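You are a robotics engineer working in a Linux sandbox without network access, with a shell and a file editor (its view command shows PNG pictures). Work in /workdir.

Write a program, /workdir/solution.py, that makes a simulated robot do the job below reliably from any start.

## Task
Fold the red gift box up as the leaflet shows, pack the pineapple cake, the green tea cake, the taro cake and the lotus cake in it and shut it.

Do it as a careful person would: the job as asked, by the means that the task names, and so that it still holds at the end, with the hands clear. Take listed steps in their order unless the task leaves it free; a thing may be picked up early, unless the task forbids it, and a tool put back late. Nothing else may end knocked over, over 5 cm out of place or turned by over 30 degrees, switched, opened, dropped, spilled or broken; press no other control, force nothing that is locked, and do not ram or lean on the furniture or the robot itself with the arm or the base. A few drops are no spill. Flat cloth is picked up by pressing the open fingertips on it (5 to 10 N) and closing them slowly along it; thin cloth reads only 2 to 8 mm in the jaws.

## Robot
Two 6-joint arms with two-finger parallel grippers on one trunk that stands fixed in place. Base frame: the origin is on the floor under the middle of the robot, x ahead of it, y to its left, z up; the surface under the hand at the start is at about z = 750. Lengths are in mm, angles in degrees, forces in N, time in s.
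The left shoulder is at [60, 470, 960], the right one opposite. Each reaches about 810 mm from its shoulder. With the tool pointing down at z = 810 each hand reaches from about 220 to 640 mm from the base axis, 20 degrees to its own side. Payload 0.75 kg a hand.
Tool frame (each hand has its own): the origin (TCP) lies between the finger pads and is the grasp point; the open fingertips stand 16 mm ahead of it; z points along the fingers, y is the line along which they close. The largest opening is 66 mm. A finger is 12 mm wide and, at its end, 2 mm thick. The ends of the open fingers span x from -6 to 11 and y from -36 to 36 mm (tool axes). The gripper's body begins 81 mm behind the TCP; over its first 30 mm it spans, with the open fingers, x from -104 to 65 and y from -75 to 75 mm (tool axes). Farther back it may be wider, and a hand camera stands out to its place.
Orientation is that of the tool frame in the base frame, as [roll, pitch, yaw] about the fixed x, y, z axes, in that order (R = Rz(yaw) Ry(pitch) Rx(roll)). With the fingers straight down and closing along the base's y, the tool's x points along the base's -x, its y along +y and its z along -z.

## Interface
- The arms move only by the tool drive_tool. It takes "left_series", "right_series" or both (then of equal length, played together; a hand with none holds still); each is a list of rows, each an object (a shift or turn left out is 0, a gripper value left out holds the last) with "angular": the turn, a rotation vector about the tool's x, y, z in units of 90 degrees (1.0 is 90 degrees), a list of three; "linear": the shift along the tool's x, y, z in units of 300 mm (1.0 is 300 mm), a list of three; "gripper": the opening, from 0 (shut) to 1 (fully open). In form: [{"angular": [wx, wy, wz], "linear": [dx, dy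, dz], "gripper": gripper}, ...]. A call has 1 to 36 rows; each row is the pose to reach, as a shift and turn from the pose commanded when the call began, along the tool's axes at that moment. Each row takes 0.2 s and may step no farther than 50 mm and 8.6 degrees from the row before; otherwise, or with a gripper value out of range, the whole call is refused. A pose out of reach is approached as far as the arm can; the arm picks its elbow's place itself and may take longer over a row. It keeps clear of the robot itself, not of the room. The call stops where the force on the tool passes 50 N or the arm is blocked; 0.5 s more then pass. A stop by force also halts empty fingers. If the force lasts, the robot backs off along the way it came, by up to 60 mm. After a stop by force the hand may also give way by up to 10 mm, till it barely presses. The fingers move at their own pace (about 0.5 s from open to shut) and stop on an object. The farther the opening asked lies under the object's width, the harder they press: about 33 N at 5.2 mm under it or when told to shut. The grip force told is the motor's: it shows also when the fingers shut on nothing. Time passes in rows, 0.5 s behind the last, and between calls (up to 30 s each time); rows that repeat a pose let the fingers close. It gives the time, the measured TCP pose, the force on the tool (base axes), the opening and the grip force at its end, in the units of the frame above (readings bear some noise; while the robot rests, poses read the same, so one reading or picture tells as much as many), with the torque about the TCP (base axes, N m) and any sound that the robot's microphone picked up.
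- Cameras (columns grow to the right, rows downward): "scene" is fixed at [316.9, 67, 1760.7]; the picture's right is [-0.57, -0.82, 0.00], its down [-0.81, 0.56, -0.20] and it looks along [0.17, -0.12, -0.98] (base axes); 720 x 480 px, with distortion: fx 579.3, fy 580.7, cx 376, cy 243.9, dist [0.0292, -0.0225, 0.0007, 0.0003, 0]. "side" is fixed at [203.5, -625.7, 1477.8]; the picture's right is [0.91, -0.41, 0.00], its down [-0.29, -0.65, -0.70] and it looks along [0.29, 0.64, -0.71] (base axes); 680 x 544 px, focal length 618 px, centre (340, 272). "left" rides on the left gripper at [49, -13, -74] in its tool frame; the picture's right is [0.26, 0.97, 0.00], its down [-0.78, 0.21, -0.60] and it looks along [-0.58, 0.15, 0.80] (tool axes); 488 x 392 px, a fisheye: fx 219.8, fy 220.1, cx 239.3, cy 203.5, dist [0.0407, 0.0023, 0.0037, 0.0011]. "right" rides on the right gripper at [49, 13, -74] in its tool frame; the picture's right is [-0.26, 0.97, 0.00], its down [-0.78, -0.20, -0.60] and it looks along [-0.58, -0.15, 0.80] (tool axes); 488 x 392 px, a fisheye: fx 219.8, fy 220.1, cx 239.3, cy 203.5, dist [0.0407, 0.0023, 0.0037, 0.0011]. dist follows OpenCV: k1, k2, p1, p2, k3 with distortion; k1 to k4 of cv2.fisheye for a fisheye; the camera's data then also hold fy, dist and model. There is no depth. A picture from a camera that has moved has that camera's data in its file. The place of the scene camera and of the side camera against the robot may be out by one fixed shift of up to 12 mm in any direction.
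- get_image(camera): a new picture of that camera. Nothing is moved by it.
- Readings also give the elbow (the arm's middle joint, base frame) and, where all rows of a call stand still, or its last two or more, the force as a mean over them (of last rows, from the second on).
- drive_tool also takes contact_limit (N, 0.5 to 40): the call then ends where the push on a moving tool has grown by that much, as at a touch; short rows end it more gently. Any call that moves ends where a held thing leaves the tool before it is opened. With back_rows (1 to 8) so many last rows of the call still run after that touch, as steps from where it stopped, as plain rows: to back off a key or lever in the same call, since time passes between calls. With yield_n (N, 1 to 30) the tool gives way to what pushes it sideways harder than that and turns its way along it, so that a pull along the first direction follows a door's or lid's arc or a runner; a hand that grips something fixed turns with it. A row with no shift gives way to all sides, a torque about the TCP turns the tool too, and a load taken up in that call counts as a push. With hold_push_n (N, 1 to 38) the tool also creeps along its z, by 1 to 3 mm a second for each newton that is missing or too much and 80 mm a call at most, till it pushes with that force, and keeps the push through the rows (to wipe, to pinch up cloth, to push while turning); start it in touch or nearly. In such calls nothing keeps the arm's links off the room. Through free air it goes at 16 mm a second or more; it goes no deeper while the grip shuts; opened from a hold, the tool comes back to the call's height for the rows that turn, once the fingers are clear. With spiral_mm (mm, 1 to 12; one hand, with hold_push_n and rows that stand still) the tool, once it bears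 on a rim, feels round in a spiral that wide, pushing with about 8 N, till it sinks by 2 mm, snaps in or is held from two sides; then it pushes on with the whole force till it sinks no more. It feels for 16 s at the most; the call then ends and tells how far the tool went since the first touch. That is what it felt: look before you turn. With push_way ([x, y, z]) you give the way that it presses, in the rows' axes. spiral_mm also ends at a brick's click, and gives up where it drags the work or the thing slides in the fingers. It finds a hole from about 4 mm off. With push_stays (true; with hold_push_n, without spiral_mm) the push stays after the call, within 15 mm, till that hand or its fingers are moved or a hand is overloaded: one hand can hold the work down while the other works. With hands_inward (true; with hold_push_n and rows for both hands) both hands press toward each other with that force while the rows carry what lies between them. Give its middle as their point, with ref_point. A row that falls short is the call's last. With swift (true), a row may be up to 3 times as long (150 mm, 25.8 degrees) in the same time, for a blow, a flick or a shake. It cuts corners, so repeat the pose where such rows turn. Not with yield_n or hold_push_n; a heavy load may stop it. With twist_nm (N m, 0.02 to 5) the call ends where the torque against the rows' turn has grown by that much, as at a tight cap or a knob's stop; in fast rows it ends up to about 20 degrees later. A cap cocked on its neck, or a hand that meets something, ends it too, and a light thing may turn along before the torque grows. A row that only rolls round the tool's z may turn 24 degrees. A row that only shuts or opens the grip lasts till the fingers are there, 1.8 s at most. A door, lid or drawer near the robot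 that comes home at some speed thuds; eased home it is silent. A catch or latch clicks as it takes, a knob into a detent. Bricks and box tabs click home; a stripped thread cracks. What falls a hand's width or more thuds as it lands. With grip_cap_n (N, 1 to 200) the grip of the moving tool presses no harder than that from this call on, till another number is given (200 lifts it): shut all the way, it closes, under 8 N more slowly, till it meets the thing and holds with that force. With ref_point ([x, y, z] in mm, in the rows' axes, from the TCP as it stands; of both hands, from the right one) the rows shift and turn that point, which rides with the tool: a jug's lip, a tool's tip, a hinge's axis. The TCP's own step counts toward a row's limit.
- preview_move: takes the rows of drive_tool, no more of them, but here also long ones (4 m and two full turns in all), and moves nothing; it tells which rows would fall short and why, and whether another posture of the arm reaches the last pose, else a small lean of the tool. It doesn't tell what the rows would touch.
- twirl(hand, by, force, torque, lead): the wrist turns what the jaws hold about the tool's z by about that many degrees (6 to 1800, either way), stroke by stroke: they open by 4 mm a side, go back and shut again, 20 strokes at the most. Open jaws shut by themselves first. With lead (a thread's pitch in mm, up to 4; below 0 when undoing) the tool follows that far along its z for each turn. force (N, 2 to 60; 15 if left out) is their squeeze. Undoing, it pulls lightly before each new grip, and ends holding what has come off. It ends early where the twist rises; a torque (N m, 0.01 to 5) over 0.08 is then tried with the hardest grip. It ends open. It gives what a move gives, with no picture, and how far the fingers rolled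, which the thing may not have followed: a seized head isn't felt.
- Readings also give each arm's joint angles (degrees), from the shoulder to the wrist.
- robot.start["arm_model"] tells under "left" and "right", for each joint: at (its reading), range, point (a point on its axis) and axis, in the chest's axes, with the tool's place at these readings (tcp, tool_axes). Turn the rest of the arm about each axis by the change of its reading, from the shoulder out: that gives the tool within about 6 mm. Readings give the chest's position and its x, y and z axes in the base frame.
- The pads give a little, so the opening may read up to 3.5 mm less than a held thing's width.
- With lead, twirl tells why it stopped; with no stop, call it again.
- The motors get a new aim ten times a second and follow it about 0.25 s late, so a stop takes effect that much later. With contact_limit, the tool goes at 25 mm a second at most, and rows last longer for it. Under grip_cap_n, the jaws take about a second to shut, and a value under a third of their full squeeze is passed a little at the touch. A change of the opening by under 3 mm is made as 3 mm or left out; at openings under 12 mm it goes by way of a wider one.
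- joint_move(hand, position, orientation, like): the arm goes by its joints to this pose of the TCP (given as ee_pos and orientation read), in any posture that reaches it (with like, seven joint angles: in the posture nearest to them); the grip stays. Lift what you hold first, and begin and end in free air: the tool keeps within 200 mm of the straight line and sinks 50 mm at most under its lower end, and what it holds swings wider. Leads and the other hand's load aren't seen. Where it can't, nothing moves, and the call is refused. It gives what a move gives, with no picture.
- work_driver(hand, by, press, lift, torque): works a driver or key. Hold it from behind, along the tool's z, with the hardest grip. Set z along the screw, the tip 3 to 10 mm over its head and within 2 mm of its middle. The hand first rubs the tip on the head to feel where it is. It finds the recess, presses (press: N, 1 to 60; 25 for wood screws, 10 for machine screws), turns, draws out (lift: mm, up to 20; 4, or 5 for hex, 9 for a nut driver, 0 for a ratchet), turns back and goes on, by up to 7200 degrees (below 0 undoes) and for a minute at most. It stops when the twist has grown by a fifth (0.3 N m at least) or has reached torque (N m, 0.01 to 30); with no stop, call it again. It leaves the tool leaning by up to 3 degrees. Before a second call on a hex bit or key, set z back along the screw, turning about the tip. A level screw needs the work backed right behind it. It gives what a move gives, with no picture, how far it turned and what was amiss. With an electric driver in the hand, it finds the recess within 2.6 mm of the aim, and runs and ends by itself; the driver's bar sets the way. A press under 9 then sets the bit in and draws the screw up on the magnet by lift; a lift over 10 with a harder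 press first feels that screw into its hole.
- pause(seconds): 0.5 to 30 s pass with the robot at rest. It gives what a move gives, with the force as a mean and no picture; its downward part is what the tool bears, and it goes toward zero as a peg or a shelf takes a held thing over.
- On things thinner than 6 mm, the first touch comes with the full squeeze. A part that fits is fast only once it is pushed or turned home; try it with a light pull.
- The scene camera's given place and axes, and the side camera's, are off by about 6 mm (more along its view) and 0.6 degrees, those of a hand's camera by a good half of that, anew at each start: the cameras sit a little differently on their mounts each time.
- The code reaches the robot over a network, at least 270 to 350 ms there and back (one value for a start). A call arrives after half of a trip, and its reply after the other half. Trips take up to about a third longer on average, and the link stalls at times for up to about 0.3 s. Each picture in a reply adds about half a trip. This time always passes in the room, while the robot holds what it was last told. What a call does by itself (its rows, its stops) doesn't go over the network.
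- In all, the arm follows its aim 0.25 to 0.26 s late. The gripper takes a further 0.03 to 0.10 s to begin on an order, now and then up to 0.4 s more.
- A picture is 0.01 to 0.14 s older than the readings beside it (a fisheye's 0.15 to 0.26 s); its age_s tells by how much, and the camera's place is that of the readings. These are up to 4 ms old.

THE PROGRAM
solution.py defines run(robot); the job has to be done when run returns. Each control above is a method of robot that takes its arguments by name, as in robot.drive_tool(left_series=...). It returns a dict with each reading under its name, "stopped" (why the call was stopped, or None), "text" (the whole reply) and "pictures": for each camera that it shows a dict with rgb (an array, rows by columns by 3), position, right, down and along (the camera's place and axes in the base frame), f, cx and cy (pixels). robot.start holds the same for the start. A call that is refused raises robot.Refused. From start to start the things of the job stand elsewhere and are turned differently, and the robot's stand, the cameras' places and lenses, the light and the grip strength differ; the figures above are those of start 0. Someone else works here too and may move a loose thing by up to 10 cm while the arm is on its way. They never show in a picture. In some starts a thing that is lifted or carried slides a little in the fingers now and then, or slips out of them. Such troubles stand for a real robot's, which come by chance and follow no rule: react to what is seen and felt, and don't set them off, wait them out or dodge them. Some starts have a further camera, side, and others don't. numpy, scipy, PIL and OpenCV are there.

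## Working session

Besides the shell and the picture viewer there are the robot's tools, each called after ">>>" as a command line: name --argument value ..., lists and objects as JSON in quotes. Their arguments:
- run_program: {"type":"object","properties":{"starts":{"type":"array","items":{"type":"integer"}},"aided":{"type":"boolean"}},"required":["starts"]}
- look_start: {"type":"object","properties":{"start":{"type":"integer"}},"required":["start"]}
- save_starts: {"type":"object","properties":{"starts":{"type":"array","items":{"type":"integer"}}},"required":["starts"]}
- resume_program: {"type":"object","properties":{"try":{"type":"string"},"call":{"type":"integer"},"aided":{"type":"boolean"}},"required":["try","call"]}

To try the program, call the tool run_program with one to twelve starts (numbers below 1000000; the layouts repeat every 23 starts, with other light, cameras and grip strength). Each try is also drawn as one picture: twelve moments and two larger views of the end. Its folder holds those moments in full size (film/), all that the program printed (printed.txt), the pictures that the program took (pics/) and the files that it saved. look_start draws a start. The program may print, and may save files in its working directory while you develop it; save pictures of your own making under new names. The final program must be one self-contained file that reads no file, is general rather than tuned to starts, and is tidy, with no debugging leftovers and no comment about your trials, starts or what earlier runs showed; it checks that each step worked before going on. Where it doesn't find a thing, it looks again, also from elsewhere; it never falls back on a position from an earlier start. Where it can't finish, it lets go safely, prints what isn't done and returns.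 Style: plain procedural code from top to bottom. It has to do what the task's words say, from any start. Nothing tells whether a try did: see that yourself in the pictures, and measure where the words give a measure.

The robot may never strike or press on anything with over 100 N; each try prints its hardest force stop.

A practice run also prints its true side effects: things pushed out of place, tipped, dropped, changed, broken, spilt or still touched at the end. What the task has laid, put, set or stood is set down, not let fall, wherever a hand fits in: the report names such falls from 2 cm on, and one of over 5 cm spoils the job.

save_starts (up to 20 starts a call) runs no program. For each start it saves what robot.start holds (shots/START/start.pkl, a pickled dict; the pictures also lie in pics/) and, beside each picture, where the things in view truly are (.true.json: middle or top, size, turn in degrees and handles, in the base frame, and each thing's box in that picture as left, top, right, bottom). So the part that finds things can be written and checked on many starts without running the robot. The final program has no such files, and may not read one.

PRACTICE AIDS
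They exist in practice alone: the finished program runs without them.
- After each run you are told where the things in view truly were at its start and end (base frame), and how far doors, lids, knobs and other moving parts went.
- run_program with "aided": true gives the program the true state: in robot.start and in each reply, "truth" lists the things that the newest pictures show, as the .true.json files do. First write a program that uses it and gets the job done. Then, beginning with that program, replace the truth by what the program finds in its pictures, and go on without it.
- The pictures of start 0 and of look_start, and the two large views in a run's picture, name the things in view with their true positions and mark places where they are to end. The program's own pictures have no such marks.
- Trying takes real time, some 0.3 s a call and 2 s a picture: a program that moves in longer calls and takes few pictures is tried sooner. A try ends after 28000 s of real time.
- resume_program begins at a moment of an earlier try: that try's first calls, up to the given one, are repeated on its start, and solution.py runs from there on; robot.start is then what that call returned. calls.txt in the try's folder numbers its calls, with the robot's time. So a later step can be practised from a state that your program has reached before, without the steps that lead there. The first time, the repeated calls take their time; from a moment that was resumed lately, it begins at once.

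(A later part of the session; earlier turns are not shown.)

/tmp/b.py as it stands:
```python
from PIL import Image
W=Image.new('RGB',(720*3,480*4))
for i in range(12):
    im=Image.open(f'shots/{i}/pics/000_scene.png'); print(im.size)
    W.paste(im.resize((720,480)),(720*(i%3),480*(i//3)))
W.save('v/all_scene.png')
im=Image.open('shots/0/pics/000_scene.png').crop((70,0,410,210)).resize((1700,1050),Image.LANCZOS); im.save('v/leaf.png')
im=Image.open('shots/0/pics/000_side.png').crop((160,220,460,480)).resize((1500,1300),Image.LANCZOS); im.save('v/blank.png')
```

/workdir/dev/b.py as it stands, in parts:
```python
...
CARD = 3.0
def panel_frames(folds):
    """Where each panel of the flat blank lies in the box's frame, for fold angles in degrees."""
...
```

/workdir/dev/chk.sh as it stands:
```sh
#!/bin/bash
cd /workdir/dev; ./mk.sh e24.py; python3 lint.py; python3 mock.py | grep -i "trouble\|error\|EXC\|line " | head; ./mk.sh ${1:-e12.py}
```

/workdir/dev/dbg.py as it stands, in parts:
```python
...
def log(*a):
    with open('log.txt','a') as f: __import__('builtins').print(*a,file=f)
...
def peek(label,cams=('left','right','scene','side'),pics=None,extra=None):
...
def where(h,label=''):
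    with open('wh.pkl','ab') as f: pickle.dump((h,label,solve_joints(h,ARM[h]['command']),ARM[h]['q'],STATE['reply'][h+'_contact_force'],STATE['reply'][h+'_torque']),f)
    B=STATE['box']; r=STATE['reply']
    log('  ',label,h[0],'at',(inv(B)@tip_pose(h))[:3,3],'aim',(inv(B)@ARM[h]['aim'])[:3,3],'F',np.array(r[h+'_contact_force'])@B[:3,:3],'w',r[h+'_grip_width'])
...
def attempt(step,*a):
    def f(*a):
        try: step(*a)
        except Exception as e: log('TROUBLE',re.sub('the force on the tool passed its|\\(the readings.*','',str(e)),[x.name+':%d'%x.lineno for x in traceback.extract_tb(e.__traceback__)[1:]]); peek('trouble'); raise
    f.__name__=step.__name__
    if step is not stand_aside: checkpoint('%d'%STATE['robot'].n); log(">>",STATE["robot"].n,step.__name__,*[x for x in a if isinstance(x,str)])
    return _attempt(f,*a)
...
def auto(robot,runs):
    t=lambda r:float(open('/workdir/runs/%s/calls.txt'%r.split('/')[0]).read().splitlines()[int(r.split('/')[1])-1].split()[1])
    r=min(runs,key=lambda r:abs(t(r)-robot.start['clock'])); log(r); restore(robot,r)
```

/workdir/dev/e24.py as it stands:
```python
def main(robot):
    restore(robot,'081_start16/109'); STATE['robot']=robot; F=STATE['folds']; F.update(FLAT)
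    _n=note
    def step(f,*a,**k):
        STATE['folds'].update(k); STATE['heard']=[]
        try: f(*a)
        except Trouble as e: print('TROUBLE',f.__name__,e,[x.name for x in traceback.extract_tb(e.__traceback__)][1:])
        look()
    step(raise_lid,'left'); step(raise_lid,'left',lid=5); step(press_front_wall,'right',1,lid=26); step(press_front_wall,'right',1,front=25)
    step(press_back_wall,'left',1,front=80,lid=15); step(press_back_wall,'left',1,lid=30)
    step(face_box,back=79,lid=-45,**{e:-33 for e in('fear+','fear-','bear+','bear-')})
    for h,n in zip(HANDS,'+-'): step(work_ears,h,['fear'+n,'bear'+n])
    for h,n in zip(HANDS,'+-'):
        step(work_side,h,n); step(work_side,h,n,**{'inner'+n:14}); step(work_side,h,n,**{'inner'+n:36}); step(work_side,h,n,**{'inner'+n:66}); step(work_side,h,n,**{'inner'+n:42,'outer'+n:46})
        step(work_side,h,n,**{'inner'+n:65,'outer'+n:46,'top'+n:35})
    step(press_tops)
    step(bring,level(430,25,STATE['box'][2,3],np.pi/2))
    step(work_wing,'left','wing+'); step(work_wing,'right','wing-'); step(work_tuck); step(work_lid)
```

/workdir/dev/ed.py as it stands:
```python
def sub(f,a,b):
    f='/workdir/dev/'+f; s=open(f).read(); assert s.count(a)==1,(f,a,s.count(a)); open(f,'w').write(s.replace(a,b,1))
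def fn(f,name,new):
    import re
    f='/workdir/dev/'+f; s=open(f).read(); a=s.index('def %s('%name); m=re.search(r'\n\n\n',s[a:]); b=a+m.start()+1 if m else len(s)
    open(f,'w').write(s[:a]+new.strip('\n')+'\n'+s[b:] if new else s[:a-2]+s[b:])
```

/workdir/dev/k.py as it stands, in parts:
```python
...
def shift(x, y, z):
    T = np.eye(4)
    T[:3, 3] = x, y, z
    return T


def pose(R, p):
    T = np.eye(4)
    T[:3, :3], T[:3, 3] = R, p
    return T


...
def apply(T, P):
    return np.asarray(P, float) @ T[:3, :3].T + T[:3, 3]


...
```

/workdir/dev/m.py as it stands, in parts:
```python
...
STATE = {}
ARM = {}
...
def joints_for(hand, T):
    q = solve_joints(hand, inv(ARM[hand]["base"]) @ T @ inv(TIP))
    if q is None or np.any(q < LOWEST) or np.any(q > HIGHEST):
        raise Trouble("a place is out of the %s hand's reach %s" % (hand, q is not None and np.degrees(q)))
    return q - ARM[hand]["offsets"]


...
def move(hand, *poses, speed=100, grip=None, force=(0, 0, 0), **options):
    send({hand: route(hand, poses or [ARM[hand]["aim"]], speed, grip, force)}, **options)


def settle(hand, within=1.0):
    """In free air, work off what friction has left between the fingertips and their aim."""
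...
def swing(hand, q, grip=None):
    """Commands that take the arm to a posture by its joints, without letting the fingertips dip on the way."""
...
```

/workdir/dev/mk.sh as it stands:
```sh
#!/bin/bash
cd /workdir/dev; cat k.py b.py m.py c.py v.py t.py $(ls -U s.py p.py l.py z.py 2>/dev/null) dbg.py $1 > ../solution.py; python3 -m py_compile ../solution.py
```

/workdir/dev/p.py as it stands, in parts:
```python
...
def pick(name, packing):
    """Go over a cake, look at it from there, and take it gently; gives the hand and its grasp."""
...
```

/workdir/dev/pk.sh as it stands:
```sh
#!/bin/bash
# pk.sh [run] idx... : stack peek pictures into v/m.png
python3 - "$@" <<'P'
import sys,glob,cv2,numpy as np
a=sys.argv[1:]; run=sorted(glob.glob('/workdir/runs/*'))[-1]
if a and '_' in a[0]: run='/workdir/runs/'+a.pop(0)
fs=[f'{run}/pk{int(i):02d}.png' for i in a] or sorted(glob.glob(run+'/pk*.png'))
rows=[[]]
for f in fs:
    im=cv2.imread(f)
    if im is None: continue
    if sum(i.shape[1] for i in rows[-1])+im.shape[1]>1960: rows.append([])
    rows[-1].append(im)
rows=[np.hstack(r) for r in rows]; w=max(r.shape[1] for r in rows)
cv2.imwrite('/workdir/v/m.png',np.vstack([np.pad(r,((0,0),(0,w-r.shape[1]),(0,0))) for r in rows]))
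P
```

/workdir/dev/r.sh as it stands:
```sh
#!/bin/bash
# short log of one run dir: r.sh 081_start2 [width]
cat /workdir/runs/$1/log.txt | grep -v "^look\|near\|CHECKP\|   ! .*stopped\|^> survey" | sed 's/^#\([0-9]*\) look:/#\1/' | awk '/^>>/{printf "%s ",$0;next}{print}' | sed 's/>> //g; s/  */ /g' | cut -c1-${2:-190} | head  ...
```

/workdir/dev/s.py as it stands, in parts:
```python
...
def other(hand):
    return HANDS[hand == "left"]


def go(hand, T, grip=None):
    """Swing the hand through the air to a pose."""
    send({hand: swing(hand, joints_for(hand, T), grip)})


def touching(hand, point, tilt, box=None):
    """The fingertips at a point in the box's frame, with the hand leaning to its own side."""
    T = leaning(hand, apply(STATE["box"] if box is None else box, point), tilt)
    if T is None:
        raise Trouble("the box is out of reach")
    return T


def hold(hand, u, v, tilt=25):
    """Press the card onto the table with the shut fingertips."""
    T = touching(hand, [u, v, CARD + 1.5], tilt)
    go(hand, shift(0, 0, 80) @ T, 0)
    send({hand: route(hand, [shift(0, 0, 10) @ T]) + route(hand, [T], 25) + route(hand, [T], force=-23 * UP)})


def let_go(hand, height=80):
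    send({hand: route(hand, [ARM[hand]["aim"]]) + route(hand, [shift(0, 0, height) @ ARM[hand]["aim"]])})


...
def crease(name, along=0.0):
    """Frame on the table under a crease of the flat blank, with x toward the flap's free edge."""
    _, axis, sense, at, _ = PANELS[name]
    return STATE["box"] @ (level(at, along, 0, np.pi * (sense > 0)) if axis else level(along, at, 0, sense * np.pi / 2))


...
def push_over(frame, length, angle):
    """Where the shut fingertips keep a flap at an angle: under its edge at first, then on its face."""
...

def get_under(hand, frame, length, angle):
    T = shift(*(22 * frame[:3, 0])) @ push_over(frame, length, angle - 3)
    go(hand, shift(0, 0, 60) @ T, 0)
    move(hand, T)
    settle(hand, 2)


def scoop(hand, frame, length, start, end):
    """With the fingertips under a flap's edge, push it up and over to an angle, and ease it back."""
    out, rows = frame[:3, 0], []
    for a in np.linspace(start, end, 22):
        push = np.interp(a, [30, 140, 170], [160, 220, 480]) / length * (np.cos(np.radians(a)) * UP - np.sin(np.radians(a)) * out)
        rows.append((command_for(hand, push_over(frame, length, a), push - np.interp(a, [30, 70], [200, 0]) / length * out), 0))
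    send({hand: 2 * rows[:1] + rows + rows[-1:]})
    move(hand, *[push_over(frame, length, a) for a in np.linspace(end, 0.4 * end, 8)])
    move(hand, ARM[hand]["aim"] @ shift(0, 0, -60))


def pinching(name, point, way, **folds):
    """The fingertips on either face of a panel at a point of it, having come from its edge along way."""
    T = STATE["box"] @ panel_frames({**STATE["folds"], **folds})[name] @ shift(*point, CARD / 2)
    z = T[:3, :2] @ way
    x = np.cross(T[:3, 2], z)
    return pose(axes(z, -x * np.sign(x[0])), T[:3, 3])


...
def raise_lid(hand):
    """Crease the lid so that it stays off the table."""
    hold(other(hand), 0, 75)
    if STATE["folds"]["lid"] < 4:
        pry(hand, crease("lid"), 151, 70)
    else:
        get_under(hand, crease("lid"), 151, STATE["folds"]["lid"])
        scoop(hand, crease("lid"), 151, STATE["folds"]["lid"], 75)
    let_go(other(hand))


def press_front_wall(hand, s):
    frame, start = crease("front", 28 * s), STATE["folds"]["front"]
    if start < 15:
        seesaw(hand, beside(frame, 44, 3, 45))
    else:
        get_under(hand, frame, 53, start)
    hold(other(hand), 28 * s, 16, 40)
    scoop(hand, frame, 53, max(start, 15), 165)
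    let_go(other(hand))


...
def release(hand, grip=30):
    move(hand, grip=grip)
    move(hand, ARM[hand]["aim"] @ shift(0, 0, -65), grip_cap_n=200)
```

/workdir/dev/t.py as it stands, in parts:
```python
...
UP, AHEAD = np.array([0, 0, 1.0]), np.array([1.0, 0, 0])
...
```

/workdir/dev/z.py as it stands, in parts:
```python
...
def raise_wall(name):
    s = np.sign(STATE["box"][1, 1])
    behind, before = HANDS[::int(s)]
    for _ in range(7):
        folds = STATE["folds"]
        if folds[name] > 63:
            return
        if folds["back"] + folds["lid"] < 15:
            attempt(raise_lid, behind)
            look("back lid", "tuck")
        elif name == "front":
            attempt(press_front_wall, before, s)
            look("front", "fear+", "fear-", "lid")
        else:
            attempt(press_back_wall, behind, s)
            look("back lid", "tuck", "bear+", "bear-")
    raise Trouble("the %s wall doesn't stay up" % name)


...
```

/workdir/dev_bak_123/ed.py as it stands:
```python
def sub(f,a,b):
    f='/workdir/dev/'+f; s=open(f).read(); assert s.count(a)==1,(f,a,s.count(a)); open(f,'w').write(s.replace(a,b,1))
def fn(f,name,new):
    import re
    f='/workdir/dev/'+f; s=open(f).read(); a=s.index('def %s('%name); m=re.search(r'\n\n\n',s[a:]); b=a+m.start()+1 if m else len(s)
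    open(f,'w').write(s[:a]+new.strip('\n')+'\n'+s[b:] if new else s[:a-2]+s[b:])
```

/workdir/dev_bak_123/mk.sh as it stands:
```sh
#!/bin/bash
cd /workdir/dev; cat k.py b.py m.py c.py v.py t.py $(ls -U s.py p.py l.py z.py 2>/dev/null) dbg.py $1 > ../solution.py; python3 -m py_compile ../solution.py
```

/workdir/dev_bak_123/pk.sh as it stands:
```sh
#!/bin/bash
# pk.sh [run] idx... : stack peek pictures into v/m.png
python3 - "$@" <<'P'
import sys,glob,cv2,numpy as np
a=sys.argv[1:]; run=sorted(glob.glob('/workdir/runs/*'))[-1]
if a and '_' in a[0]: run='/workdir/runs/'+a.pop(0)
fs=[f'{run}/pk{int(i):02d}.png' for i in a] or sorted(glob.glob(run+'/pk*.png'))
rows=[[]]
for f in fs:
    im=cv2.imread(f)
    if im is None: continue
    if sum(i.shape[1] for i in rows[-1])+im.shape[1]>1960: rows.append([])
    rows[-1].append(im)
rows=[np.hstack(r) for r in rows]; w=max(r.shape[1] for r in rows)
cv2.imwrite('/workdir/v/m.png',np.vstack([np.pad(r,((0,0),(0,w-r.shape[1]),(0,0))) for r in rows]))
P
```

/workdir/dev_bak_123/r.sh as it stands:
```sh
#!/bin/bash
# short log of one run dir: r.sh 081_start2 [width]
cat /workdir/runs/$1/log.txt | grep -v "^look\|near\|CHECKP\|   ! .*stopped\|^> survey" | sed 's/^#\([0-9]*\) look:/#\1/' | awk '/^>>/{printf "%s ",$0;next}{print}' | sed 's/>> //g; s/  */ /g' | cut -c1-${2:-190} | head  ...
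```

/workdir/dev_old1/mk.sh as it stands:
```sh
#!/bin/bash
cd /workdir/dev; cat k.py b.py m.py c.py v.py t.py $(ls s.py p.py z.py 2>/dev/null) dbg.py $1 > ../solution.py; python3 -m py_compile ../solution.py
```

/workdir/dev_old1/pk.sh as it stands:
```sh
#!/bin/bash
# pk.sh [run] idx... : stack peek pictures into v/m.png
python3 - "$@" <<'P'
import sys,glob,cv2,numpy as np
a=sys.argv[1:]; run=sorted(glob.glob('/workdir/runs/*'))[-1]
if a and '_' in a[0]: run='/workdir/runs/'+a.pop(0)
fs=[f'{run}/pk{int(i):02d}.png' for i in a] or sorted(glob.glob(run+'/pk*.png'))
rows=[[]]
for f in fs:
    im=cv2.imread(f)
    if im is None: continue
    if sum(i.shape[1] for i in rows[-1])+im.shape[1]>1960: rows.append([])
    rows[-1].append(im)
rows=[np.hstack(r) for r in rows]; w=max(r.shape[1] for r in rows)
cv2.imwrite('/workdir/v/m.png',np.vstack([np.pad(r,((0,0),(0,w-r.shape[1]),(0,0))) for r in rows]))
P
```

```bash
cd /workdir/dev && for d in ../runs/116_* ../runs/110_*; do echo $d $(grep -c "work_wing" $d/log.txt); done; sed -n '/^def pick/,$p' p.py; diff ../dev_bak_123/l.py l.py; ls -la l.py p.py m.py k.py t.py
```

```text
../runs/116_start1001 2
../runs/116_start1002 2
../runs/116_start1003 0
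../runs/116_start1004 0
../runs/116_start1005 0
../runs/116_start5 0
../runs/110_start11 2
../runs/110_start19 2
../runs/110_start21 2
../runs/110_start22 2
../runs/110_start5 0
../runs/110_start6 2
def pick(name, packing):
    """Go over a cake, look at it from there, and take it gently; gives the hand and its grasp."""
    for _ in range(5):
        top, size = STATE["cakes"][name]
        choice = choose_grasp(top, packing)
        if choice is None:
            raise Trouble("the %s cake is out of reach" % name)
        hand, grasp = choice
        above = top @ grasp @ shift(0, 0, -80)
        send({hand: swing(hand, joints_for(hand, above), 66), other(hand): swing(other(hand), HOME)})
        settle(hand, 2)
        fit = check_cake(snap(hand), name, top[:2, 3])
        if fit is None:
            find_cakes([name])
            continue
        STATE["cakes"][name] = fit[1:]
        seen = fit[1] @ turn(2, np.pi * (fit[1][:2, 0] @ top[:2, 0] < 0))
        if fit[2] == size and alike(seen, top, 12):
            break
    else:
        raise Trouble("the %s cake doesn't stay in its place" % name)
    move(hand, seen @ grasp @ shift(0, 0, -28))
    settle(hand)
    move(hand, seen @ grasp, speed=40)
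    settle(hand)
    move(hand, grip=0, grip_cap_n=1.5)
    STATE["carrying"] = hand, seen @ grasp
    move(hand, shift(0, 0, 34) @ seen @ grasp, speed=60)
    if abs(STATE["reply"][hand + "_grip_width"] - np.abs(grasp[:2, 1]) @ size[:2]) > 8:
        raise Trouble("the %s cake isn't in the fingers" % name)
    return hand, grasp


def in_the_way(xy, margin=0):
    """Whether a cake there would be met by the blank on its way, or by the hands at work."""
    start, goal = ((T @ MIDDLE)[:2, 3] for T in (STATE["box"], STATE["bench"]))
    return min(np.linalg.norm(np.linspace(start, goal, 12) - xy, axis=1) - np.linspace(265, 290, 12)) < margin


def park(name):
    """Set a cake down on a free place beside the work, within easy reach."""
    hand, grasp = pick(name, False)
    start, size = ARM[hand]["aim"] @ inv(grasp), STATE["cakes"][name][1]
    others = [top[:2, 3] for key, (top, _) in STATE["cakes"].items() if key != name]
    spots = [np.array([x, SIDE[hand] * y]) for x in range(340, 521, 30) for y in range(300, 581, 35)]
    spots = [xy for xy in spots if not in_the_way(xy, 30) and on_table(xy, 60) and all(np.linalg.norm(xy - p) > 105 for p in others)]
    for xy in sorted(spots, key=lambda xy: xy[0] + abs(xy[1])):
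        for spin in np.radians([0, 30, -30, 60, -60, 90, -90, 120, -120]):
            path = [shift(*(t * (xy - start[:2, 3])), 0) @ start @ turn(2, t * spin) for t in np.linspace(0, 1, 9)]
            goal = shift(0, 0, -34) @ path[-1]
            if all(reachable(hand, T @ grasp) for T in path + [goal]) and reachable(hand, goal @ grasp @ shift(0, 0, -65)):
                move(hand, *[T @ grasp for T in path], speed=140)
                move(hand, goal @ grasp, speed=40)
                STATE["cakes"][name], STATE["carrying"] = (goal, size), None
                return release(hand, 66)
    move(hand, shift(0, 0, -34) @ start @ grasp, speed=40)
    raise Trouble("there is no free place for the %s cake" % name)


def pack(name, u, v):
    """Set a cake down on the floor of the box."""
    if choose_grasp(STATE["cakes"][name][0], True) is None:
        park(name)
    hand = choose_grasp(STATE["cakes"][name][0], True)[0]
    goal = level(STATE["bench"][0, 3] + 10, 45 * SIDE[hand], STATE["box"][2, 3], np.pi / 2)
    if not reachable(hand, tool([u - 12 * SIDE[hand], v, 90], -UP, [0, 1, 0])):
        bring(goal)
        look()
    hand, grasp = pick(name, True)
    size = STATE["cakes"][name][1]
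    goals = [STATE["box"] @ level(u, v, CARD + size[2], yaw) @ grasp for yaw in (0, np.pi)]
    goal = min(goals, key=lambda T: T[0, 0])
    over = shift(0, 0, 70) @ goal
    near = shift(0, SIDE[hand] * 190 - (goal - STATE["box"])[1, 3], 0)
    move(hand, *straight(hand, near @ shift(0, 0, 32) @ goal), near @ over, over, speed=140)
    settle(hand)
    move(hand, shift(0, 0, 26) @ goal, speed=60)
    settle(hand)
    move(hand, goal, speed=30)
    STATE["cakes"][name], STATE["carrying"] = (goal @ inv(grasp), size), None
    move(hand, grip=size[0] + 7)
    move(hand, shift(0, 0, 20) @ goal, speed=40)
    move(hand, over, near @ over)


def packed(u, v):
    """Whether both hands' cameras show a cake at that place in the box."""
    look()
    X, Y = np.mgrid[-20:21:4, -10:11:4]
    points = apply(STATE["box"], np.stack([X + u, Y + v, 0 * X + 23], -1))
    for pic in STATE["pics"][:2]:
        at = project(pic, apply(inv(pic["pose"]), points)).astype(np.float32)
        if np.mean(cv2.remap(redness(pic)[0], at[..., 0], at[..., 1], cv2.INTER_LINEAR) < 0.22) < 0.4:
            return False
    return True
-rw-r--r-- 1 agent agent  3559 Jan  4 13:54 k.py
-rw-r--r-- 1 agent agent  4956 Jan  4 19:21 l.py
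-rw-r--r-- 1 agent agent  9970 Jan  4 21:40 m.py
-rw-r--r-- 1 agent agent 11679 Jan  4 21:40 p.py
-rw-r--r-- 1 agent agent  8666 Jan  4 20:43 t.py
```

```bash
cd /workdir/dev; for r in 116_start5 116_start1005 127_start1012; do grep -B3 -A1 crack ../runs/$r/log.txt | cut -c1-120; done; sed -n 62,75p ../runs/127_start1012/calls.txt; cat ../runs/127_start1012/printed.txt | head
```

```text
  near taro [ 289.5 -254. ]
>> 67 park lotus
  near lotus [ 537.8 -142.4]
   ! 80 heard: crack
   ! 80 stopped in row 2 (right hand): the held thing left the tool; the commanded pose is now the measured one
#24 look:  | box None
>> 490 pack pineapple
  near pineapple [518.8 366.7]
   ! 499 heard: crack
   ! 499 stopped in row 2 (left hand): the held thing left the tool; the commanded pose is now the measured one
found (8s, 8 pics) p[508. 316.] err [-1.  -2.6] -1  g[604. 137.] err [-3.2  0.8] 0  t[ 539. -278.] err [1.9 0.7] 1  l[ 5
>> 54 park taro
  near taro [ 536. -276.] err [-0.7  3.1] 0 
   ! 73 heard: crack
>> 74 park green tea
62 120.2 s drive_tool
63 121.5 s drive_tool
64 122.8 s drive_tool
65 124.8 s drive_tool
66 126.1 s drive_tool
67 127.4 s drive_tool
68 128.8 s drive_tool
69 130.8 s drive_tool
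70 132.6 s drive_tool
71 135.5 s drive_tool
72 138.0 s drive_tool
73 139.5 s drive_tool
74 141.5 s drive_tool
75 143.9 s drive_tool
```

```bash
cd /workdir/dev && sed -i 's/    move(hand, over, near @ over)$/    move(hand, over, near @ over, grip_cap_n=200)/' p.py && cat > e40.py <<'EOF'
_s1=send
L=[]
def send(c,**o):
    try: _s1(c,**o)
    finally:
        h=list(c)[0]; r=STATE['reply']
        if r[h+'_grip_width']<64 or 'crack' in r['text']: L.append('%d:%.1f/%.1f%s'%(STATE['robot'].n,r[h+'_grip_width'],r[h+'_finger_force'],' CRACK'*('crack' in r['text'])))
def cycle(name):
    hand,grasp=pick(name,False)
    T=ARM[hand]['aim']
    move(hand,shift(-40,0,0)@T,T,speed=140)
    move(hand,shift(0,0,-34)@T,speed=40); STATE['carrying']=None
    release(hand,66)
def main(robot):
    auto(robot,RUNS)
    for name in ('taro','lotus','pineapple'):
        for _ in range(4):
            attempt(cycle,name); log('W',*L); L.clear()
RUNS= ['127_start1012/54']
EOF
./mk.sh e40.py && echo built; sed -n '/^def choose_grasp/,/^def pick/p' p.py
```

```text
built
def choose_grasp(top, packing):
    """The hand and the fingertips' pose on a cake, best on its ends; for packing upright and on its ends."""
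    choices = []
    for hand in HANDS:
        for quarter in (1, 3) if packing else range(4):
            for tilt in (0,) if packing else (0, 15, -15, 30, -30, 40, -40):
                grasp = shift(0, 0, -5) @ turn(2, quarter * np.pi / 2) @ turn(1, np.radians(180 + tilt)) @ shift(0, 0, 5 if packing else 9)
                T = top @ grasp
                way = [T, T @ shift(0, 0, -80)] + [shift(6, -6 * SIDE[hand], z) @ T for z in (0, 45)]
                if all(reachable(hand, P) for P in way) and apply(T, HAND_CORNERS[HAND_CORNERS[:, 2] < 0])[:, 2].min() > STATE["box"][2, 3] + 32:
                    q = joints_for(hand, T)
                    choices.append((abs(tilt) / 15 - 3 * (quarter % 2) + abs(q[5]) / 2 - SIDE[hand] * top[1, 3] / 100, hand, grasp))
    return min(choices, key=FIRST)[1:] if choices else None


def pick(name, packing):
```

>>> resume_program --try "127_start1012" --call 54

```text
start 1012: the program ran to its end; ended at 381 s after 170 calls; force stops 0; side effects: none; picture: runs/128_start1012/film.png
truly, at the start (base frame, mm): red gift box middle [452.0, -95.0, 751.0], turned 48.0 degrees; pineapple cake middle [509.0, 319.0, 761.0], turned 73.0 degrees; red gift box inside top [449.0, -92.0, 753.0], turned 48.0 degrees; green tea cake middle [607.0, 136.0, 761.0], turned 119.0 degrees; taro cake middle [537.0, -279.0, 761.0], turned -132.0 degrees; lotus cake middle [505.0, -383.0, 761.0], turned -37.0 degrees; red gift box left wall top middle [355.0, -203.0, 751.0], turned to 0.0 degrees (shut 90.0, open 0.0); red gift box left inner wall middle [336.0, -225.0, 751.0], turned to 0.0 degrees (shut 90.0, open 0.0); red gift box left outer wall middle [375.0, -180.0, 751.0], turned to -0.0 degrees (shut 90.0, open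 0.0); red gift box left front ear middle [439.0, -228.0, 751.0], turned to -0.0 degrees (shut 90.0, open 0.0); red gift box tuck flap middle [277.0, 62.0, 751.0], turned to -0.0 degrees (shut 90.0, open 0.0); red gift box left back ear middle [321.0, -123.0, 751.0], turned to 0.0 degrees (shut 90.0, open 0.0); red gift box lid middle [333.0, 12.0, 751.0], turned to -0.0 degrees (shut 90.0, open 0.0); red gift box front wall middle [512.0, -148.0, 751.0], turned to 0.0 degrees (shut 90.0, open 0.0); red gift box right lid wing middle [397.0, 84.0, 751.0], turned to 0.0 degrees (shut 90.0, open 0.0); red gift box left lid wing middle [268.0, -59.0, 751.0], turned to 0.0 degrees (shut 90.0, open 0.0)
truly, at the end (base frame, mm): red gift box middle [452.0, -95.0, 751.0], turned 48.0 degrees; pineapple cake middle [510.0, 323.0, 761.0], turned 72.0 degrees; red gift box inside top [449.0, -92.0, 753.0], turned 48.0 degrees; green tea cake middle [607.0, 136.0, 761.0], turned 119.0 degrees; taro cake middle [535.0, -281.0, 761.0], turned -130.0 degrees; lotus cake middle [498.0, -384.0, 761.0], turned -36.0 degrees; red gift box right lid wing middle [397.0, 84.0, 751.0], turned to 0.0 degrees (shut 90.0, open 0.0); red gift box right back ear middle [466.0, 39.0, 751.0], turned to 0.0 degrees (shut 90.0, open 0.0); red gift box right inner wall middle [568.0, 35.0, 751.0], turned to 0.0 degrees (shut 90.0, open 0.0); red gift box right wall top middle [549.0, 13.0, 751.0], turned to 0.0 degrees (shut 90.0, open 0.0); red gift box right outer wall middle [529.0, -9.0, 751.0], turned to -0.0 degrees (shut 90.0, open 0.0); red gift box left front ear middle [439.0, -228.0, 751.0], turned to -0.0 degrees (shut 90.0, open 0.0); red gift box tuck flap middle [277.0, 62.0,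 751.0], turned to -0.0 degrees (shut 90.0, open 0.0); red gift box lid middle [333.0, 12.0, 751.0], turned to -0.0 degrees (shut 90.0, open 0.0); red gift box left inner wall middle [336.0, -225.0, 751.0], turned to 0.0 degrees (shut 90.0, open 0.0); red gift box left wall top middle [355.0, -203.0, 751.0], turned to 0.0 degrees (shut 90.0, open 0.0)
truly, parts that move: red gift box left wall top turns from 90 (shut) to 0 (open) degrees: 0 at the start, 0 to 0 on the way, 0 at the end; red gift box left inner wall turns from 90 (shut) to 0 (open) degrees: 0 at the start, 0 to 0 on the way, 0 at the end; red gift box left outer wall turns from 90 (shut) to 0 (open) degrees: -0 at the start, -0 to -0 on the way, -0 at the end; red gift box left front ear turns from 90 (shut) to 0 (open) degrees: -0 at the start, -0 to -0 on the way, -0 at the end; red gift box tuck flap turns from 90 (shut) to 0 (open) degrees: -0 at the start, -0 to -0 on the way, -0 at the end; red gift box left back ear turns from 90 (shut) to 0 (open) degrees: 0 at the start, 0 to 0 on the way, 0 at the end; red gift box lid turns from 90 (shut) to 0 (open) degrees: -0 at the start, -0 to -0 on the way, -0 at the end; red gift box front wall turns from 90 (shut) to 0 (open) degrees: 0 at the start, 0 to 0 on the way, 0 at the end
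```

```bash
cd /workdir && grep "^W\|TROU" runs/128_start1012/log.txt | cut -c1-180 | head -70
```

```text
W 65:52.1/3.3 66:52.1/3.6 67:52.1/3.5 68:52.1/3.7
W 79:52.1/4.1 80:52.1/2.9 81:52.1/3.7 82:52.1/3.6
W 92:52.2/4.0 93:52.1/3.5 94:52.1/3.7 95:52.1/3.2
W 105:52.1/3.4 106:52.1/3.3 107:52.1/3.7 108:52.2/4.0
W 121:52.2/3.6 122:52.1/3.7 123:52.1/3.2 124:52.2/3.5
W 134:52.1/3.8 135:52.1/3.9 136:52.1/2.9 137:52.2/4.0
W 150:52.2/3.5 151:52.2/3.3 152:52.2/3.1 153:52.4/4.3
W 164:52.2/3.3 165:52.2/3.6 166:52.2/3.4 167:52.2/3.5
W 179:52.1/3.8 180:52.1/3.4 181:52.1/4.3 182:52.1/4.0
W 192:52.2/2.9 193:52.2/4.0 194:52.2/3.3 195:52.2/3.6
W 204:52.2/3.5 205:52.2/3.4 206:52.2/3.3 207:52.2/3.4
W 219:52.2/3.2 220:52.2/3.4 221:52.2/3.4 222:52.2/3.5
```

```bash
cd /workdir/dev && cat > e41.py <<'EOF'
def cycle(name,n,shut,opened):
    hand,grasp=pick(name,False)
    T=ARM[hand]['aim']
    move(hand,shift(0,0,-34)@T,speed=40); STATE['carrying']=None
    W=[]
    for i in range(n):
        for g in (opened,shut):
            t=STATE['reply']['clock']; move(hand,grip=g); r=STATE['reply']
            if g==shut: W.append(r[hand+'_grip_width'])
            if 'crack' in r['text']:
                log('W',name,'crack at',i,g,r['clock']-t,W[-3:],min(W or [0])); return release(hand,66)
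    log('W',name,'none',np.percentile(W,[0,5,50,100])); release(hand,66)
def main(robot):
    auto(robot,RUNS)
    for name in ('taro','lotus'): attempt(cycle,name,90,0,66)
RUNS= ['127_start1012/54']
EOF
./mk.sh e41.py && echo built
```

```text
built
```

>>> resume_program --try "127_start1012" --call 54

```text
start 1012: the program ran to its end; ended at 792 s after 389 calls; force stops 0; side effects: none; picture: runs/129_start1012/film.png
truly, at the start (base frame, mm): red gift box middle [452.0, -95.0, 751.0], turned 48.0 degrees; pineapple cake middle [509.0, 319.0, 761.0], turned 73.0 degrees; red gift box inside top [449.0, -92.0, 753.0], turned 48.0 degrees; green tea cake middle [607.0, 136.0, 761.0], turned 119.0 degrees; taro cake middle [537.0, -279.0, 761.0], turned -132.0 degrees; lotus cake middle [505.0, -383.0, 761.0], turned -37.0 degrees; red gift box left wall top middle [355.0, -203.0, 751.0], turned to 0.0 degrees (shut 90.0, open 0.0); red gift box left inner wall middle [336.0, -225.0, 751.0], turned to 0.0 degrees (shut 90.0, open 0.0); red gift box left outer wall middle [375.0, -180.0, 751.0], turned to -0.0 degrees (shut 90.0, open 0.0); red gift box left front ear middle [439.0, -228.0, 751.0], turned to -0.0 degrees (shut 90.0, open 0.0); red gift box tuck flap middle [277.0, 62.0, 751.0], turned to -0.0 degrees (shut 90.0, open 0.0); red gift box left back ear middle [321.0, -123.0, 751.0], turned to 0.0 degrees (shut 90.0, open 0.0); red gift box lid middle [333.0, 12.0, 751.0], turned to -0.0 degrees (shut 90.0, open 0.0); red gift box front wall middle [512.0, -148.0, 751.0], turned to 0.0 degrees (shut 90.0, open 0.0); red gift box right lid wing middle [397.0, 84.0, 751.0], turned to 0.0 degrees (shut 90.0, open 0.0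); red gift box left lid wing middle [268.0, -59.0, 751.0], turned to 0.0 degrees (shut 90.0, open 0.0)
truly, at the end (base frame, mm): red gift box middle [452.0, -95.0, 751.0], turned 48.0 degrees; pineapple cake middle [509.0, 319.0, 761.0], turned 73.0 degrees; red gift box inside top [449.0, -92.0, 753.0], turned 48.0 degrees; green tea cake middle [607.0, 136.0, 761.0], turned 119.0 degrees; taro cake middle [532.0, -278.0, 761.0], turned -132.0 degrees; lotus cake middle [504.0, -380.0, 761.0], turned -36.0 degrees; red gift box left front ear middle [439.0, -228.0, 751.0], turned to -0.0 degrees (shut 90.0, open 0.0); red gift box left inner wall middle [336.0, -225.0, 751.0], turned to 0.0 degrees (shut 90.0, open 0.0); red gift box front wall middle [512.0, -148.0, 751.0], turned to 0.0 degrees (shut 90.0, open 0.0); red gift box left wall top middle [355.0, -203.0, 751.0], turned to 0.0 degrees (shut 90.0, open 0.0); red gift box left outer wall middle [375.0, -180.0, 751.0], turned to -0.0 degrees (shut 90.0, open 0.0); red gift box left back ear middle [321.0, -123.0, 751.0], turned to 0.0 degrees (shut 90.0, open 0.0); red gift box right front ear middle [583.0, -67.0, 751.0], turned to -0.0 degrees (shut 90.0, open 0.0); red gift box back wall middle [392.0, -41.0, 751.0], turned to -0.0 degrees (shut 90.0, open 0.0); red gift box right outer wall middle [529.0, -9.0, 751.0], turned to -0.0 degrees (shut 90.0, open 0.0); red gift box right wall top middle [549.0, 13.0, 751.0], turned to 0.0 degrees (shut 90.0, open 0.0)
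truly, parts that move: red gift box left wall top turns from 90 (shut) to 0 (open) degrees: 0 at the start, 0 to 0 on the way, 0 at the end; red gift box left inner wall turns from 90 (shut) to 0 (open) degrees: 0 at the start, 0 to 0 on the way, 0 at the end; red gift box left outer wall turns from 90 (shut) to 0 (open) degrees: -0 at the start, -0 to -0 on the way, -0 at the end; red gift box left front ear turns from 90 (shut) to 0 (open) degrees: -0 at the start, -0 to -0 on the way, -0 at the end; red gift box tuck flap turns from 90 (shut) to 0 (open) degrees: -0 at the start, -0 to -0 on the way, -0 at the end; red gift box left back ear turns from 90 (shut) to 0 (open) degrees: 0 at the start, 0 to 0 on the way, 0 at the end; red gift box lid turns from 90 (shut) to 0 (open) degrees: -0 at the start, -0 to -0 on the way, -0 at the end; red gift box front wall turns from 90 (shut) to 0 (open) degrees: 0 at the start, 0 to 0 on the way, 0 at the end
```

```bash
cd /workdir && grep "^W\|TROU" runs/129_start1012/log.txt | cut -c1-180 | head -70; ls runs/127_start1012 runs/127_start1012/film | head -80 | tr '\n' ' '
```

```text
W taro none [52.1 52.1 52.1 53.4]
W lotus none [52.1 52.1 52.2 53.4]
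runs/127_start1012: 106.ck 127.ck 144.ck 161.ck 178.ck 195.ck 2.ck 212.ck 44.ck 54.ck 74.ck 89.ck 95.ck calls.txt end.ck film film.png log.txt near60.pkl near77.pkl over54.pkl pics pk00.pkl pk00.png pk01.pkl pk01.png pk02.pkl pk02.png pk03.pkl pk03.png pk04.pkl pk04.png pk05.pkl pk05.png pk06.pkl pk06.png pk07.pkl pk07.png pk08.pkl pk08.png pk09.pkl pk09.png printed.txt solution.py  runs/127_start1012/film: 00_0s.png 01_20s.png 02_50s.png 03_94s.png 04_119s.png 05_152s.png 06_196s.png 07_241s.png 08_284s.png 09_361s.png 10_438s.png 11_493s.png 
```

```bash
cd /workdir/dev && cat > e42.py <<'EOF'
_s1=send
def send(c,**o):
    try: _s1(c,**o)
    finally:
        h=list(c)[0]; r=STATE['reply']
        if r[h+'_grip_width']<64 or 'crack' in r['text']: where(h,'%d %.1f'%(STATE['robot'].n,r[h+'_finger_force']))
_rel=release
def release(h,g):
    peek('rel',(h,'scene')); log([t for n,t in STATE['robot'].truth.items() if 'taro' in n]); _rel(h,g)
def main(robot):
    auto(robot,RUNS)
    attempt(park,'taro')
RUNS= ['127_start1012/54']
EOF
./mk.sh e42.py && echo built
```

```text
built
```

>>> resume_program --try "127_start1012" --call 54 --aided true

```text
start 1012: the program ran to its end; ended at 130 s after 19 calls; force stops 0; side effects: none; picture: runs/130_start1012/film.png
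truly, at the start (base frame, mm): red gift box middle [452.0, -95.0, 751.0], turned 48.0 degrees; pineapple cake middle [509.0, 319.0, 761.0], turned 73.0 degrees; red gift box inside top [449.0, -92.0, 753.0], turned 48.0 degrees; green tea cake middle [607.0, 136.0, 761.0], turned 119.0 degrees; taro cake middle [537.0, -279.0, 761.0], turned -132.0 degrees; lotus cake middle [505.0, -383.0, 761.0], turned -37.0 degrees; red gift box left wall top middle [355.0, -203.0, 751.0], turned to 0.0 degrees (shut 90.0, open 0.0); red gift box left inner wall middle [336.0, -225.0, 751.0], turned to 0.0 degrees (shut 90.0, open 0.0); red gift box left outer wall middle [375.0, -180.0, 751.0], turned to -0.0 degrees (shut 90.0, open 0.0); red gift box left front ear middle [439.0, -228.0, 751.0], turned to -0.0 degrees (shut 90.0, open 0.0); red gift box tuck flap middle [277.0, 62.0, 751.0], turned to -0.0 degrees (shut 90.0, open 0.0); red gift box left back ear middle [321.0, -123.0, 751.0], turned to 0.0 degrees (shut 90.0, open 0.0); red gift box lid middle [333.0, 12.0, 751.0], turned to -0.0 degrees (shut 90.0, open 0.0); red gift box front wall middle [512.0, -148.0, 751.0], turned to 0.0 degrees (shut 90.0, open 0.0); red gift box right lid wing middle [397.0, 84.0, 751.0], turned to 0.0 degrees (shut 90.0, open 0.0); red gift box left lid wing middle [268.0, -59.0, 751.0], turned to 0.0 degrees (shut 90.0, open 0.0)
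truly, at the end (base frame, mm): red gift box middle [452.0, -95.0, 751.0], turned 48.0 degrees; pineapple cake middle [509.0, 319.0, 761.0], turned 73.0 degrees; red gift box inside top [449.0, -92.0, 753.0], turned 48.0 degrees; green tea cake middle [607.0, 136.0, 761.0], turned 119.0 degrees; taro cake middle [339.0, -376.0, 761.0], turned -131.0 degrees; lotus cake middle [505.0, -383.0, 761.0], turned -37.0 degrees; red gift box left inner wall middle [336.0, -225.0, 751.0], turned to 0.0 degrees (shut 90.0, open 0.0); red gift box left wall top middle [355.0, -203.0, 751.0], turned to 0.0 degrees (shut 90.0, open 0.0); red gift box left front ear middle [439.0, -228.0, 751.0], turned to -0.0 degrees (shut 90.0, open 0.0); red gift box left outer wall middle [375.0, -180.0, 751.0], turned to -0.0 degrees (shut 90.0, open 0.0); red gift box left back ear middle [321.0, -123.0, 751.0], turned to 0.0 degrees (shut 90.0, open 0.0); red gift box front wall middle [512.0, -148.0, 751.0], turned to 0.0 degrees (shut 90.0, open 0.0); red gift box left lid wing middle [268.0, -59.0, 751.0], turned to 0.0 degrees (shut 90.0, open 0.0); red gift box back wall middle [392.0, -41.0, 751.0], turned to -0.0 degrees (shut 90.0, open 0.0); red gift box lid middle [333.0, 12.0, 751.0], turned to -0.0 degrees (shut 90.0, open 0.0); red gift box right front ear middle [583.0, -67.0, 751.0], turned to -0.0 degrees (shut 90.0, open 0.0)
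truly, parts that move: red gift box left wall top turns from 90 (shut) to 0 (open) degrees: 0 at the start, 0 to 0 on the way, 0 at the end; red gift box left inner wall turns from 90 (shut) to 0 (open) degrees: 0 at the start, 0 to 0 on the way, 0 at the end; red gift box left outer wall turns from 90 (shut) to 0 (open) degrees: -0 at the start, -0 to -0 on the way, -0 at the end; red gift box left front ear turns from 90 (shut) to 0 (open) degrees: -0 at the start, -0 to -0 on the way, -0 at the end; red gift box tuck flap turns from 90 (shut) to 0 (open) degrees: -0 at the start, -0 to -0 on the way, -0 at the end; red gift box left back ear turns from 90 (shut) to 0 (open) degrees: 0 at the start, 0 to 0 on the way, 0 at the end; red gift box lid turns from 90 (shut) to 0 (open) degrees: -0 at the start, -0 to -0 on the way, -0 at the end; red gift box front wall turns from 90 (shut) to 0 (open) degrees: 0 at the start, 0 to 0 on the way, 0 at the end
```

```bash
cd /workdir && cat runs/130_start1012/log.txt | cut -c1-250 | head -70; cat runs/130_start1012/calls.txt | tail -24 | tr '\n' ';'
```

```text
127_start1012/54
>> 54 park taro
  near taro [ 536. -276.] err [-0.7  3.1] 0 
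   66 3.6 r at [ -80.9 -180.8    7.3] aim [ -80.7 -182.2    8. ] F [ 7.4 -4.1 -0.1] w 52.2
   67 3.4 r at [ -81.  -180.4   40.7] aim [ -80.7 -182.2   42. ] F [ 1.2 -0.1 -3.3] w 52.2
   68 3.4 r at [-283.2  -99.3   40.1] aim [-281.7  -98.7   42. ] F [ 4.6 -1.9 -2.1] w 52.2
   69 3.6 r at [-285.   -98.8    7.1] aim [-281.7  -98.7    8. ] F [-0.7  0.5  4. ] w 52.2
#0 rel:  | box 452 -95 751 48 t0
[{'name': 'taro cake', 'centre': [339.0, -376.0, 761.0], 'size': [54.0, 33.0, 22.0], 'yaw': -131.0, 'tilt': 0, 'foot_top_z': [750.0, 772.0]}]
CHECKPOINT end call 73
50 98.6 s drive_tool;51 98.9 s get_image;52 99.4 s get_image;53 99.8 s get_image;54 100.3 s get_image;55 103.2 s drive_tool;56 104.6 s drive_tool;57 105.9 s drive_tool;58 106.2 s get_image;59 108.4 s drive_tool;60 109.6 s drive_tool;61 110.8 s drive_tool;62 112.8 s drive_tool;63 114.0 s drive_tool;64 115.3 s drive_tool;65 116.6 s drive_tool;66 118.7 s drive_tool;67 120.5 s drive_tool;68 123.4 s drive_tool;69 125.6 s drive_tool;70 125.9 s get_image;71 126.4 s get_image;72 128.0 s drive_tool;73 130.1 s drive_tool;
```

```bash
cd /workdir/dev && python3 - <<'EOF'
from ed import *
fn('s.py','seesaw','''
def lift_front_wall(hand, s):
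    """Press the raised lid down, which tips the rest of the light blank up; take the front wall there, and crease it."""
    presser, folds = other(hand), STATE["folds"]
    lids = [panel_frames({name: share * angle for name, angle in folds.items()})["lid"] for share in np.linspace(1.3, 0.15, 6)]
    path = [touching(presser, apply(lid, [0, 180, CARD]), 15) for lid in lids]
    arc = [pinching("front", (28 * s, -84), (0, 1), front=a) for a in np.linspace(35, 85, 6)]
    T = pose(arc[0][:3, :3], apply(STATE["box"], [28 * s, -76, 2.4 * (folds["back"] + folds["lid"])]))
    send({presser: swing(presser, joints_for(presser, shift(0, 0, 30) @ path[0]), 0), hand: swing(hand, joints_for(hand, T @ shift(0, 0, -80)), 66)})
    move(presser, *path, speed=40)
    move(hand, T)
    move(hand, grip=0)
    move(presser, *path[::-1], shift(0, 0, 60) @ path[0])
    move(hand, *arc, speed=60, force=-4 * UP)
    move(hand, *arc[::-1])
    release(hand)
''')
fn('s.py','press_front_wall','''
def press_front_wall(hand, s):
    hold(other(hand), 28 * s, 22, 40)
    scoop(hand, crease("front", 28 * s), 53, STATE["folds"]["front"], 165)
    let_go(other(hand))
''')
fn('s.py','get_under','')
sub('s.py','''        get_under(hand, crease("lid"), 151, STATE["folds"]["lid"])
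''','')
sub('s.py','''    """With the fingertips under a flap's edge, push it up and over to an angle, and ease it back."""
    out, rows = frame[:3, 0], []
''','''    """Get the fingertips under a flap that is off the table, push it up and over to an angle, and ease it back."""
    out, rows = frame[:3, 0], []
    T = shift(*(22 * out)) @ push_over(frame, length, start - 3)
    go(hand, shift(0, 0, 60) @ T, 0)
    move(hand, T)
    settle(hand, 2)
''')
sub('z.py','''            attempt(press_front_wall, before, s)''','''            attempt(lift_front_wall if folds["front"] < 15 else press_front_wall, before, s)''')
sub('e24.py',"step(press_front_wall,'right',1,lid=26);","step(lift_front_wall,'right',1,lid=15); step(lift_front_wall,'right',1,lid=32);")
EOF
cat > e38.py <<'EOF'
def main(robot):
    auto(robot,RUNS)
    attempt(raise_wall,'front') and attempt(raise_wall,'back')
RUNS= ['116_start1004/97', '127_start1012/106']
EOF
./chk.sh e38.py && echo built
```

```text
undefined set() unused set()
built
```

>>> resume_program --try "127_start1012" --call 106 --aided true

```text
start 1012: the program ran to its end; ended at 346 s after 68 calls; force stops 0; side effects: cake taro broken; picture: runs/131_start1012/film.png
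truly, at the start (base frame, mm): red gift box middle [452.0, -95.0, 751.0], turned 48.0 degrees; pineapple cake middle [509.0, 319.0, 761.0], turned 73.0 degrees; red gift box inside top [449.0, -92.0, 753.0], turned 48.0 degrees; green tea cake middle [607.0, 136.0, 761.0], turned 119.0 degrees; taro cake middle [537.0, -279.0, 761.0], turned -132.0 degrees; lotus cake middle [505.0, -383.0, 761.0], turned -37.0 degrees; red gift box left wall top middle [355.0, -203.0, 751.0], turned to 0.0 degrees (shut 90.0, open 0.0); red gift box left inner wall middle [336.0, -225.0, 751.0], turned to 0.0 degrees (shut 90.0, open 0.0); red gift box left outer wall middle [375.0, -180.0, 751.0], turned to -0.0 degrees (shut 90.0, open 0.0); red gift box left front ear middle [439.0, -228.0, 751.0], turned to -0.0 degrees (shut 90.0, open 0.0); red gift box tuck flap middle [277.0, 62.0, 751.0], turned to -0.0 degrees (shut 90.0, open 0.0); red gift box left back ear middle [321.0, -123.0, 751.0], turned to 0.0 degrees (shut 90.0, open 0.0); red gift box lid middle [333.0, 12.0, 751.0], turned to -0.0 degrees (shut 90.0, open 0.0); red gift box front wall middle [512.0, -148.0, 751.0], turned to 0.0 degrees (shut 90.0, open 0.0); red gift box right lid wing middle [397.0, 84.0, 751.0], turned to 0.0 degrees (shut 90.0, open 0.0); red gift box left lid wing middle [268.0, -59.0, 751.0], turned to 0.0 degrees (shut 90.0, open 0.0)
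truly, at the end (base frame, mm): red gift box middle [398.0, -27.0, 751.0], turned 3.0 degrees; pineapple cake middle [509.0, 319.0, 761.0], turned 73.0 degrees; red gift box inside top [398.0, -23.0, 753.0], turned 3.0 degrees; green tea cake middle [368.0, 334.0, 761.0], turned 118.0 degrees; taro cake middle [339.0, -374.0, 761.0], turned -131.0 degrees; lotus cake middle [505.0, -383.0, 761.0], turned -37.0 degrees; red gift box tuck flap middle [390.0, 141.0, 877.0], turned to -1.1 degrees (shut 90.0, open 0.0); red gift box lid middle [393.0, 79.0, 834.0], turned to -44.2 degrees (shut 90.0, open 0.0); red gift box left lid wing middle [297.0, 76.0, 835.0], turned to 1.1 degrees (shut 90.0, open 0.0); red gift box right lid wing middle [489.0, 84.0, 835.0], turned to 1.1 degrees (shut 90.0, open 0.0); red gift box front wall middle [400.0, -86.0, 777.0], turned to 80.7 degrees (shut 90.0, open 0.0); red gift box back wall middle [395.0, 31.0, 778.0], turned to 79.4 degrees (shut 90.0, open 0.0); red gift box left front ear middle [296.0, -102.0, 774.0], turned to -31.3 degrees (shut 90.0, open 0.0); red gift box left back ear middle [291.0, 40.0, 774.0], turned to -34.7 degrees (shut 90.0, open 0.0); red gift box right back ear middle [499.0, 49.0, 774.0], turned to -34.3 degrees (shut 90.0, open 0.0); red gift box right front ear middle [506.0, -93.0, 774.0], turned to -31.3 degrees (shut 90.0, open 0.0)
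truly, parts that move: red gift box left wall top turns from 90 (shut) to 0 (open) degrees: 0 at the start, 0 to 0 on the way, -0 at the end; red gift box left inner wall turns from 90 (shut) to 0 (open) degrees: 0 at the start, 0 to 0 on the way, -0 at the end; red gift box left outer wall turns from 90 (shut) to 0 (open) degrees: -0 at the start, -0 to 0.2 on the way, 0.2 at the end; red gift box left front ear turns from 90 (shut) to 0 (open) degrees: -0 at the start, -66.3 to -0 on the way, -31.3 at the end; red gift box tuck flap turns from 90 (shut) to 0 (open) degrees: -0 at the start, -1.1 to 0.7 on the way, -1.1 at the end; red gift box left back ear turns from 90 (shut) to 0 (open) degrees: 0 at the start, -34.7 to 0.1 on the way, -34.7 at the end; red gift box lid turns from 90 (shut) to 0 (open) degrees: -0 at the start, -99.4 to 35 on the way, -44.2 at the end; red gift box front wall turns from 90 (shut) to 0 (open) degrees: 0 at the start, 0 to 157.5 on the way, 80.7 at the end
```

```bash
cd /workdir/dev && ./r.sh 131_start1012; ./pk.sh 127_start1011 31 32; tail -12 ../runs/127_start1011/log.txt | sed 's/ [a-z]*[+-]=90//g' | cut -c1-200
```

```text
127_start1012/106
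106 raise_wall front 106 raise_lid left #0 lid=27 | box 396 -32 751 0 t0
128 lift_front_wall right #1 front=33 lid=21 | box 393 -26 751 1 t0
144 press_front_wall right #2 fear+=-31 fear-=-31 front=81 | box 397 -24 751 2 t0
157 raise_wall back 157 press_back_wall left #3 back=79 bear+=-34 bear-=-35 lid=-44 | box 398 -27 751 3 t0
#29 look: wing-=83 | box 427 29 745 91 t0
>> 686 work_tuck
look 0.54 (3s) box [426.   25.  744.9] 89.9 moved [-0.1 -0.4 -0. ] back=88 front=91 lid=-25 tuck=27 wing+=84 wing-=85
#30 look: lid=-28 tuck=45 | box 427 29 745 91 t0
>> 705 work_tuck
look 0.55 (3s) box [426.2  25.7 744.9] 90.0 moved [ 0.7 -0.2  0.1] back=89 front=91 lid=-28 tuck=51 wing+=84 wing-=84
#31 look: tuck=49 | box 427 30 745 91 t0
>> 726 work_lid
look 0.70 (3s) box [424.4  27.7 744.9] 90.5 moved [2.  1.8 0.5] back=91 front=87 lid=79 tuck=91 wing+=83 wing-=84
#32 look: back=91 front=90 lid=79 tuck=99 wing+=88 wing-=88 | box 425 32 745 91 t0
The box is folded, packed and shut.
CHECKPOINT end call 750
```

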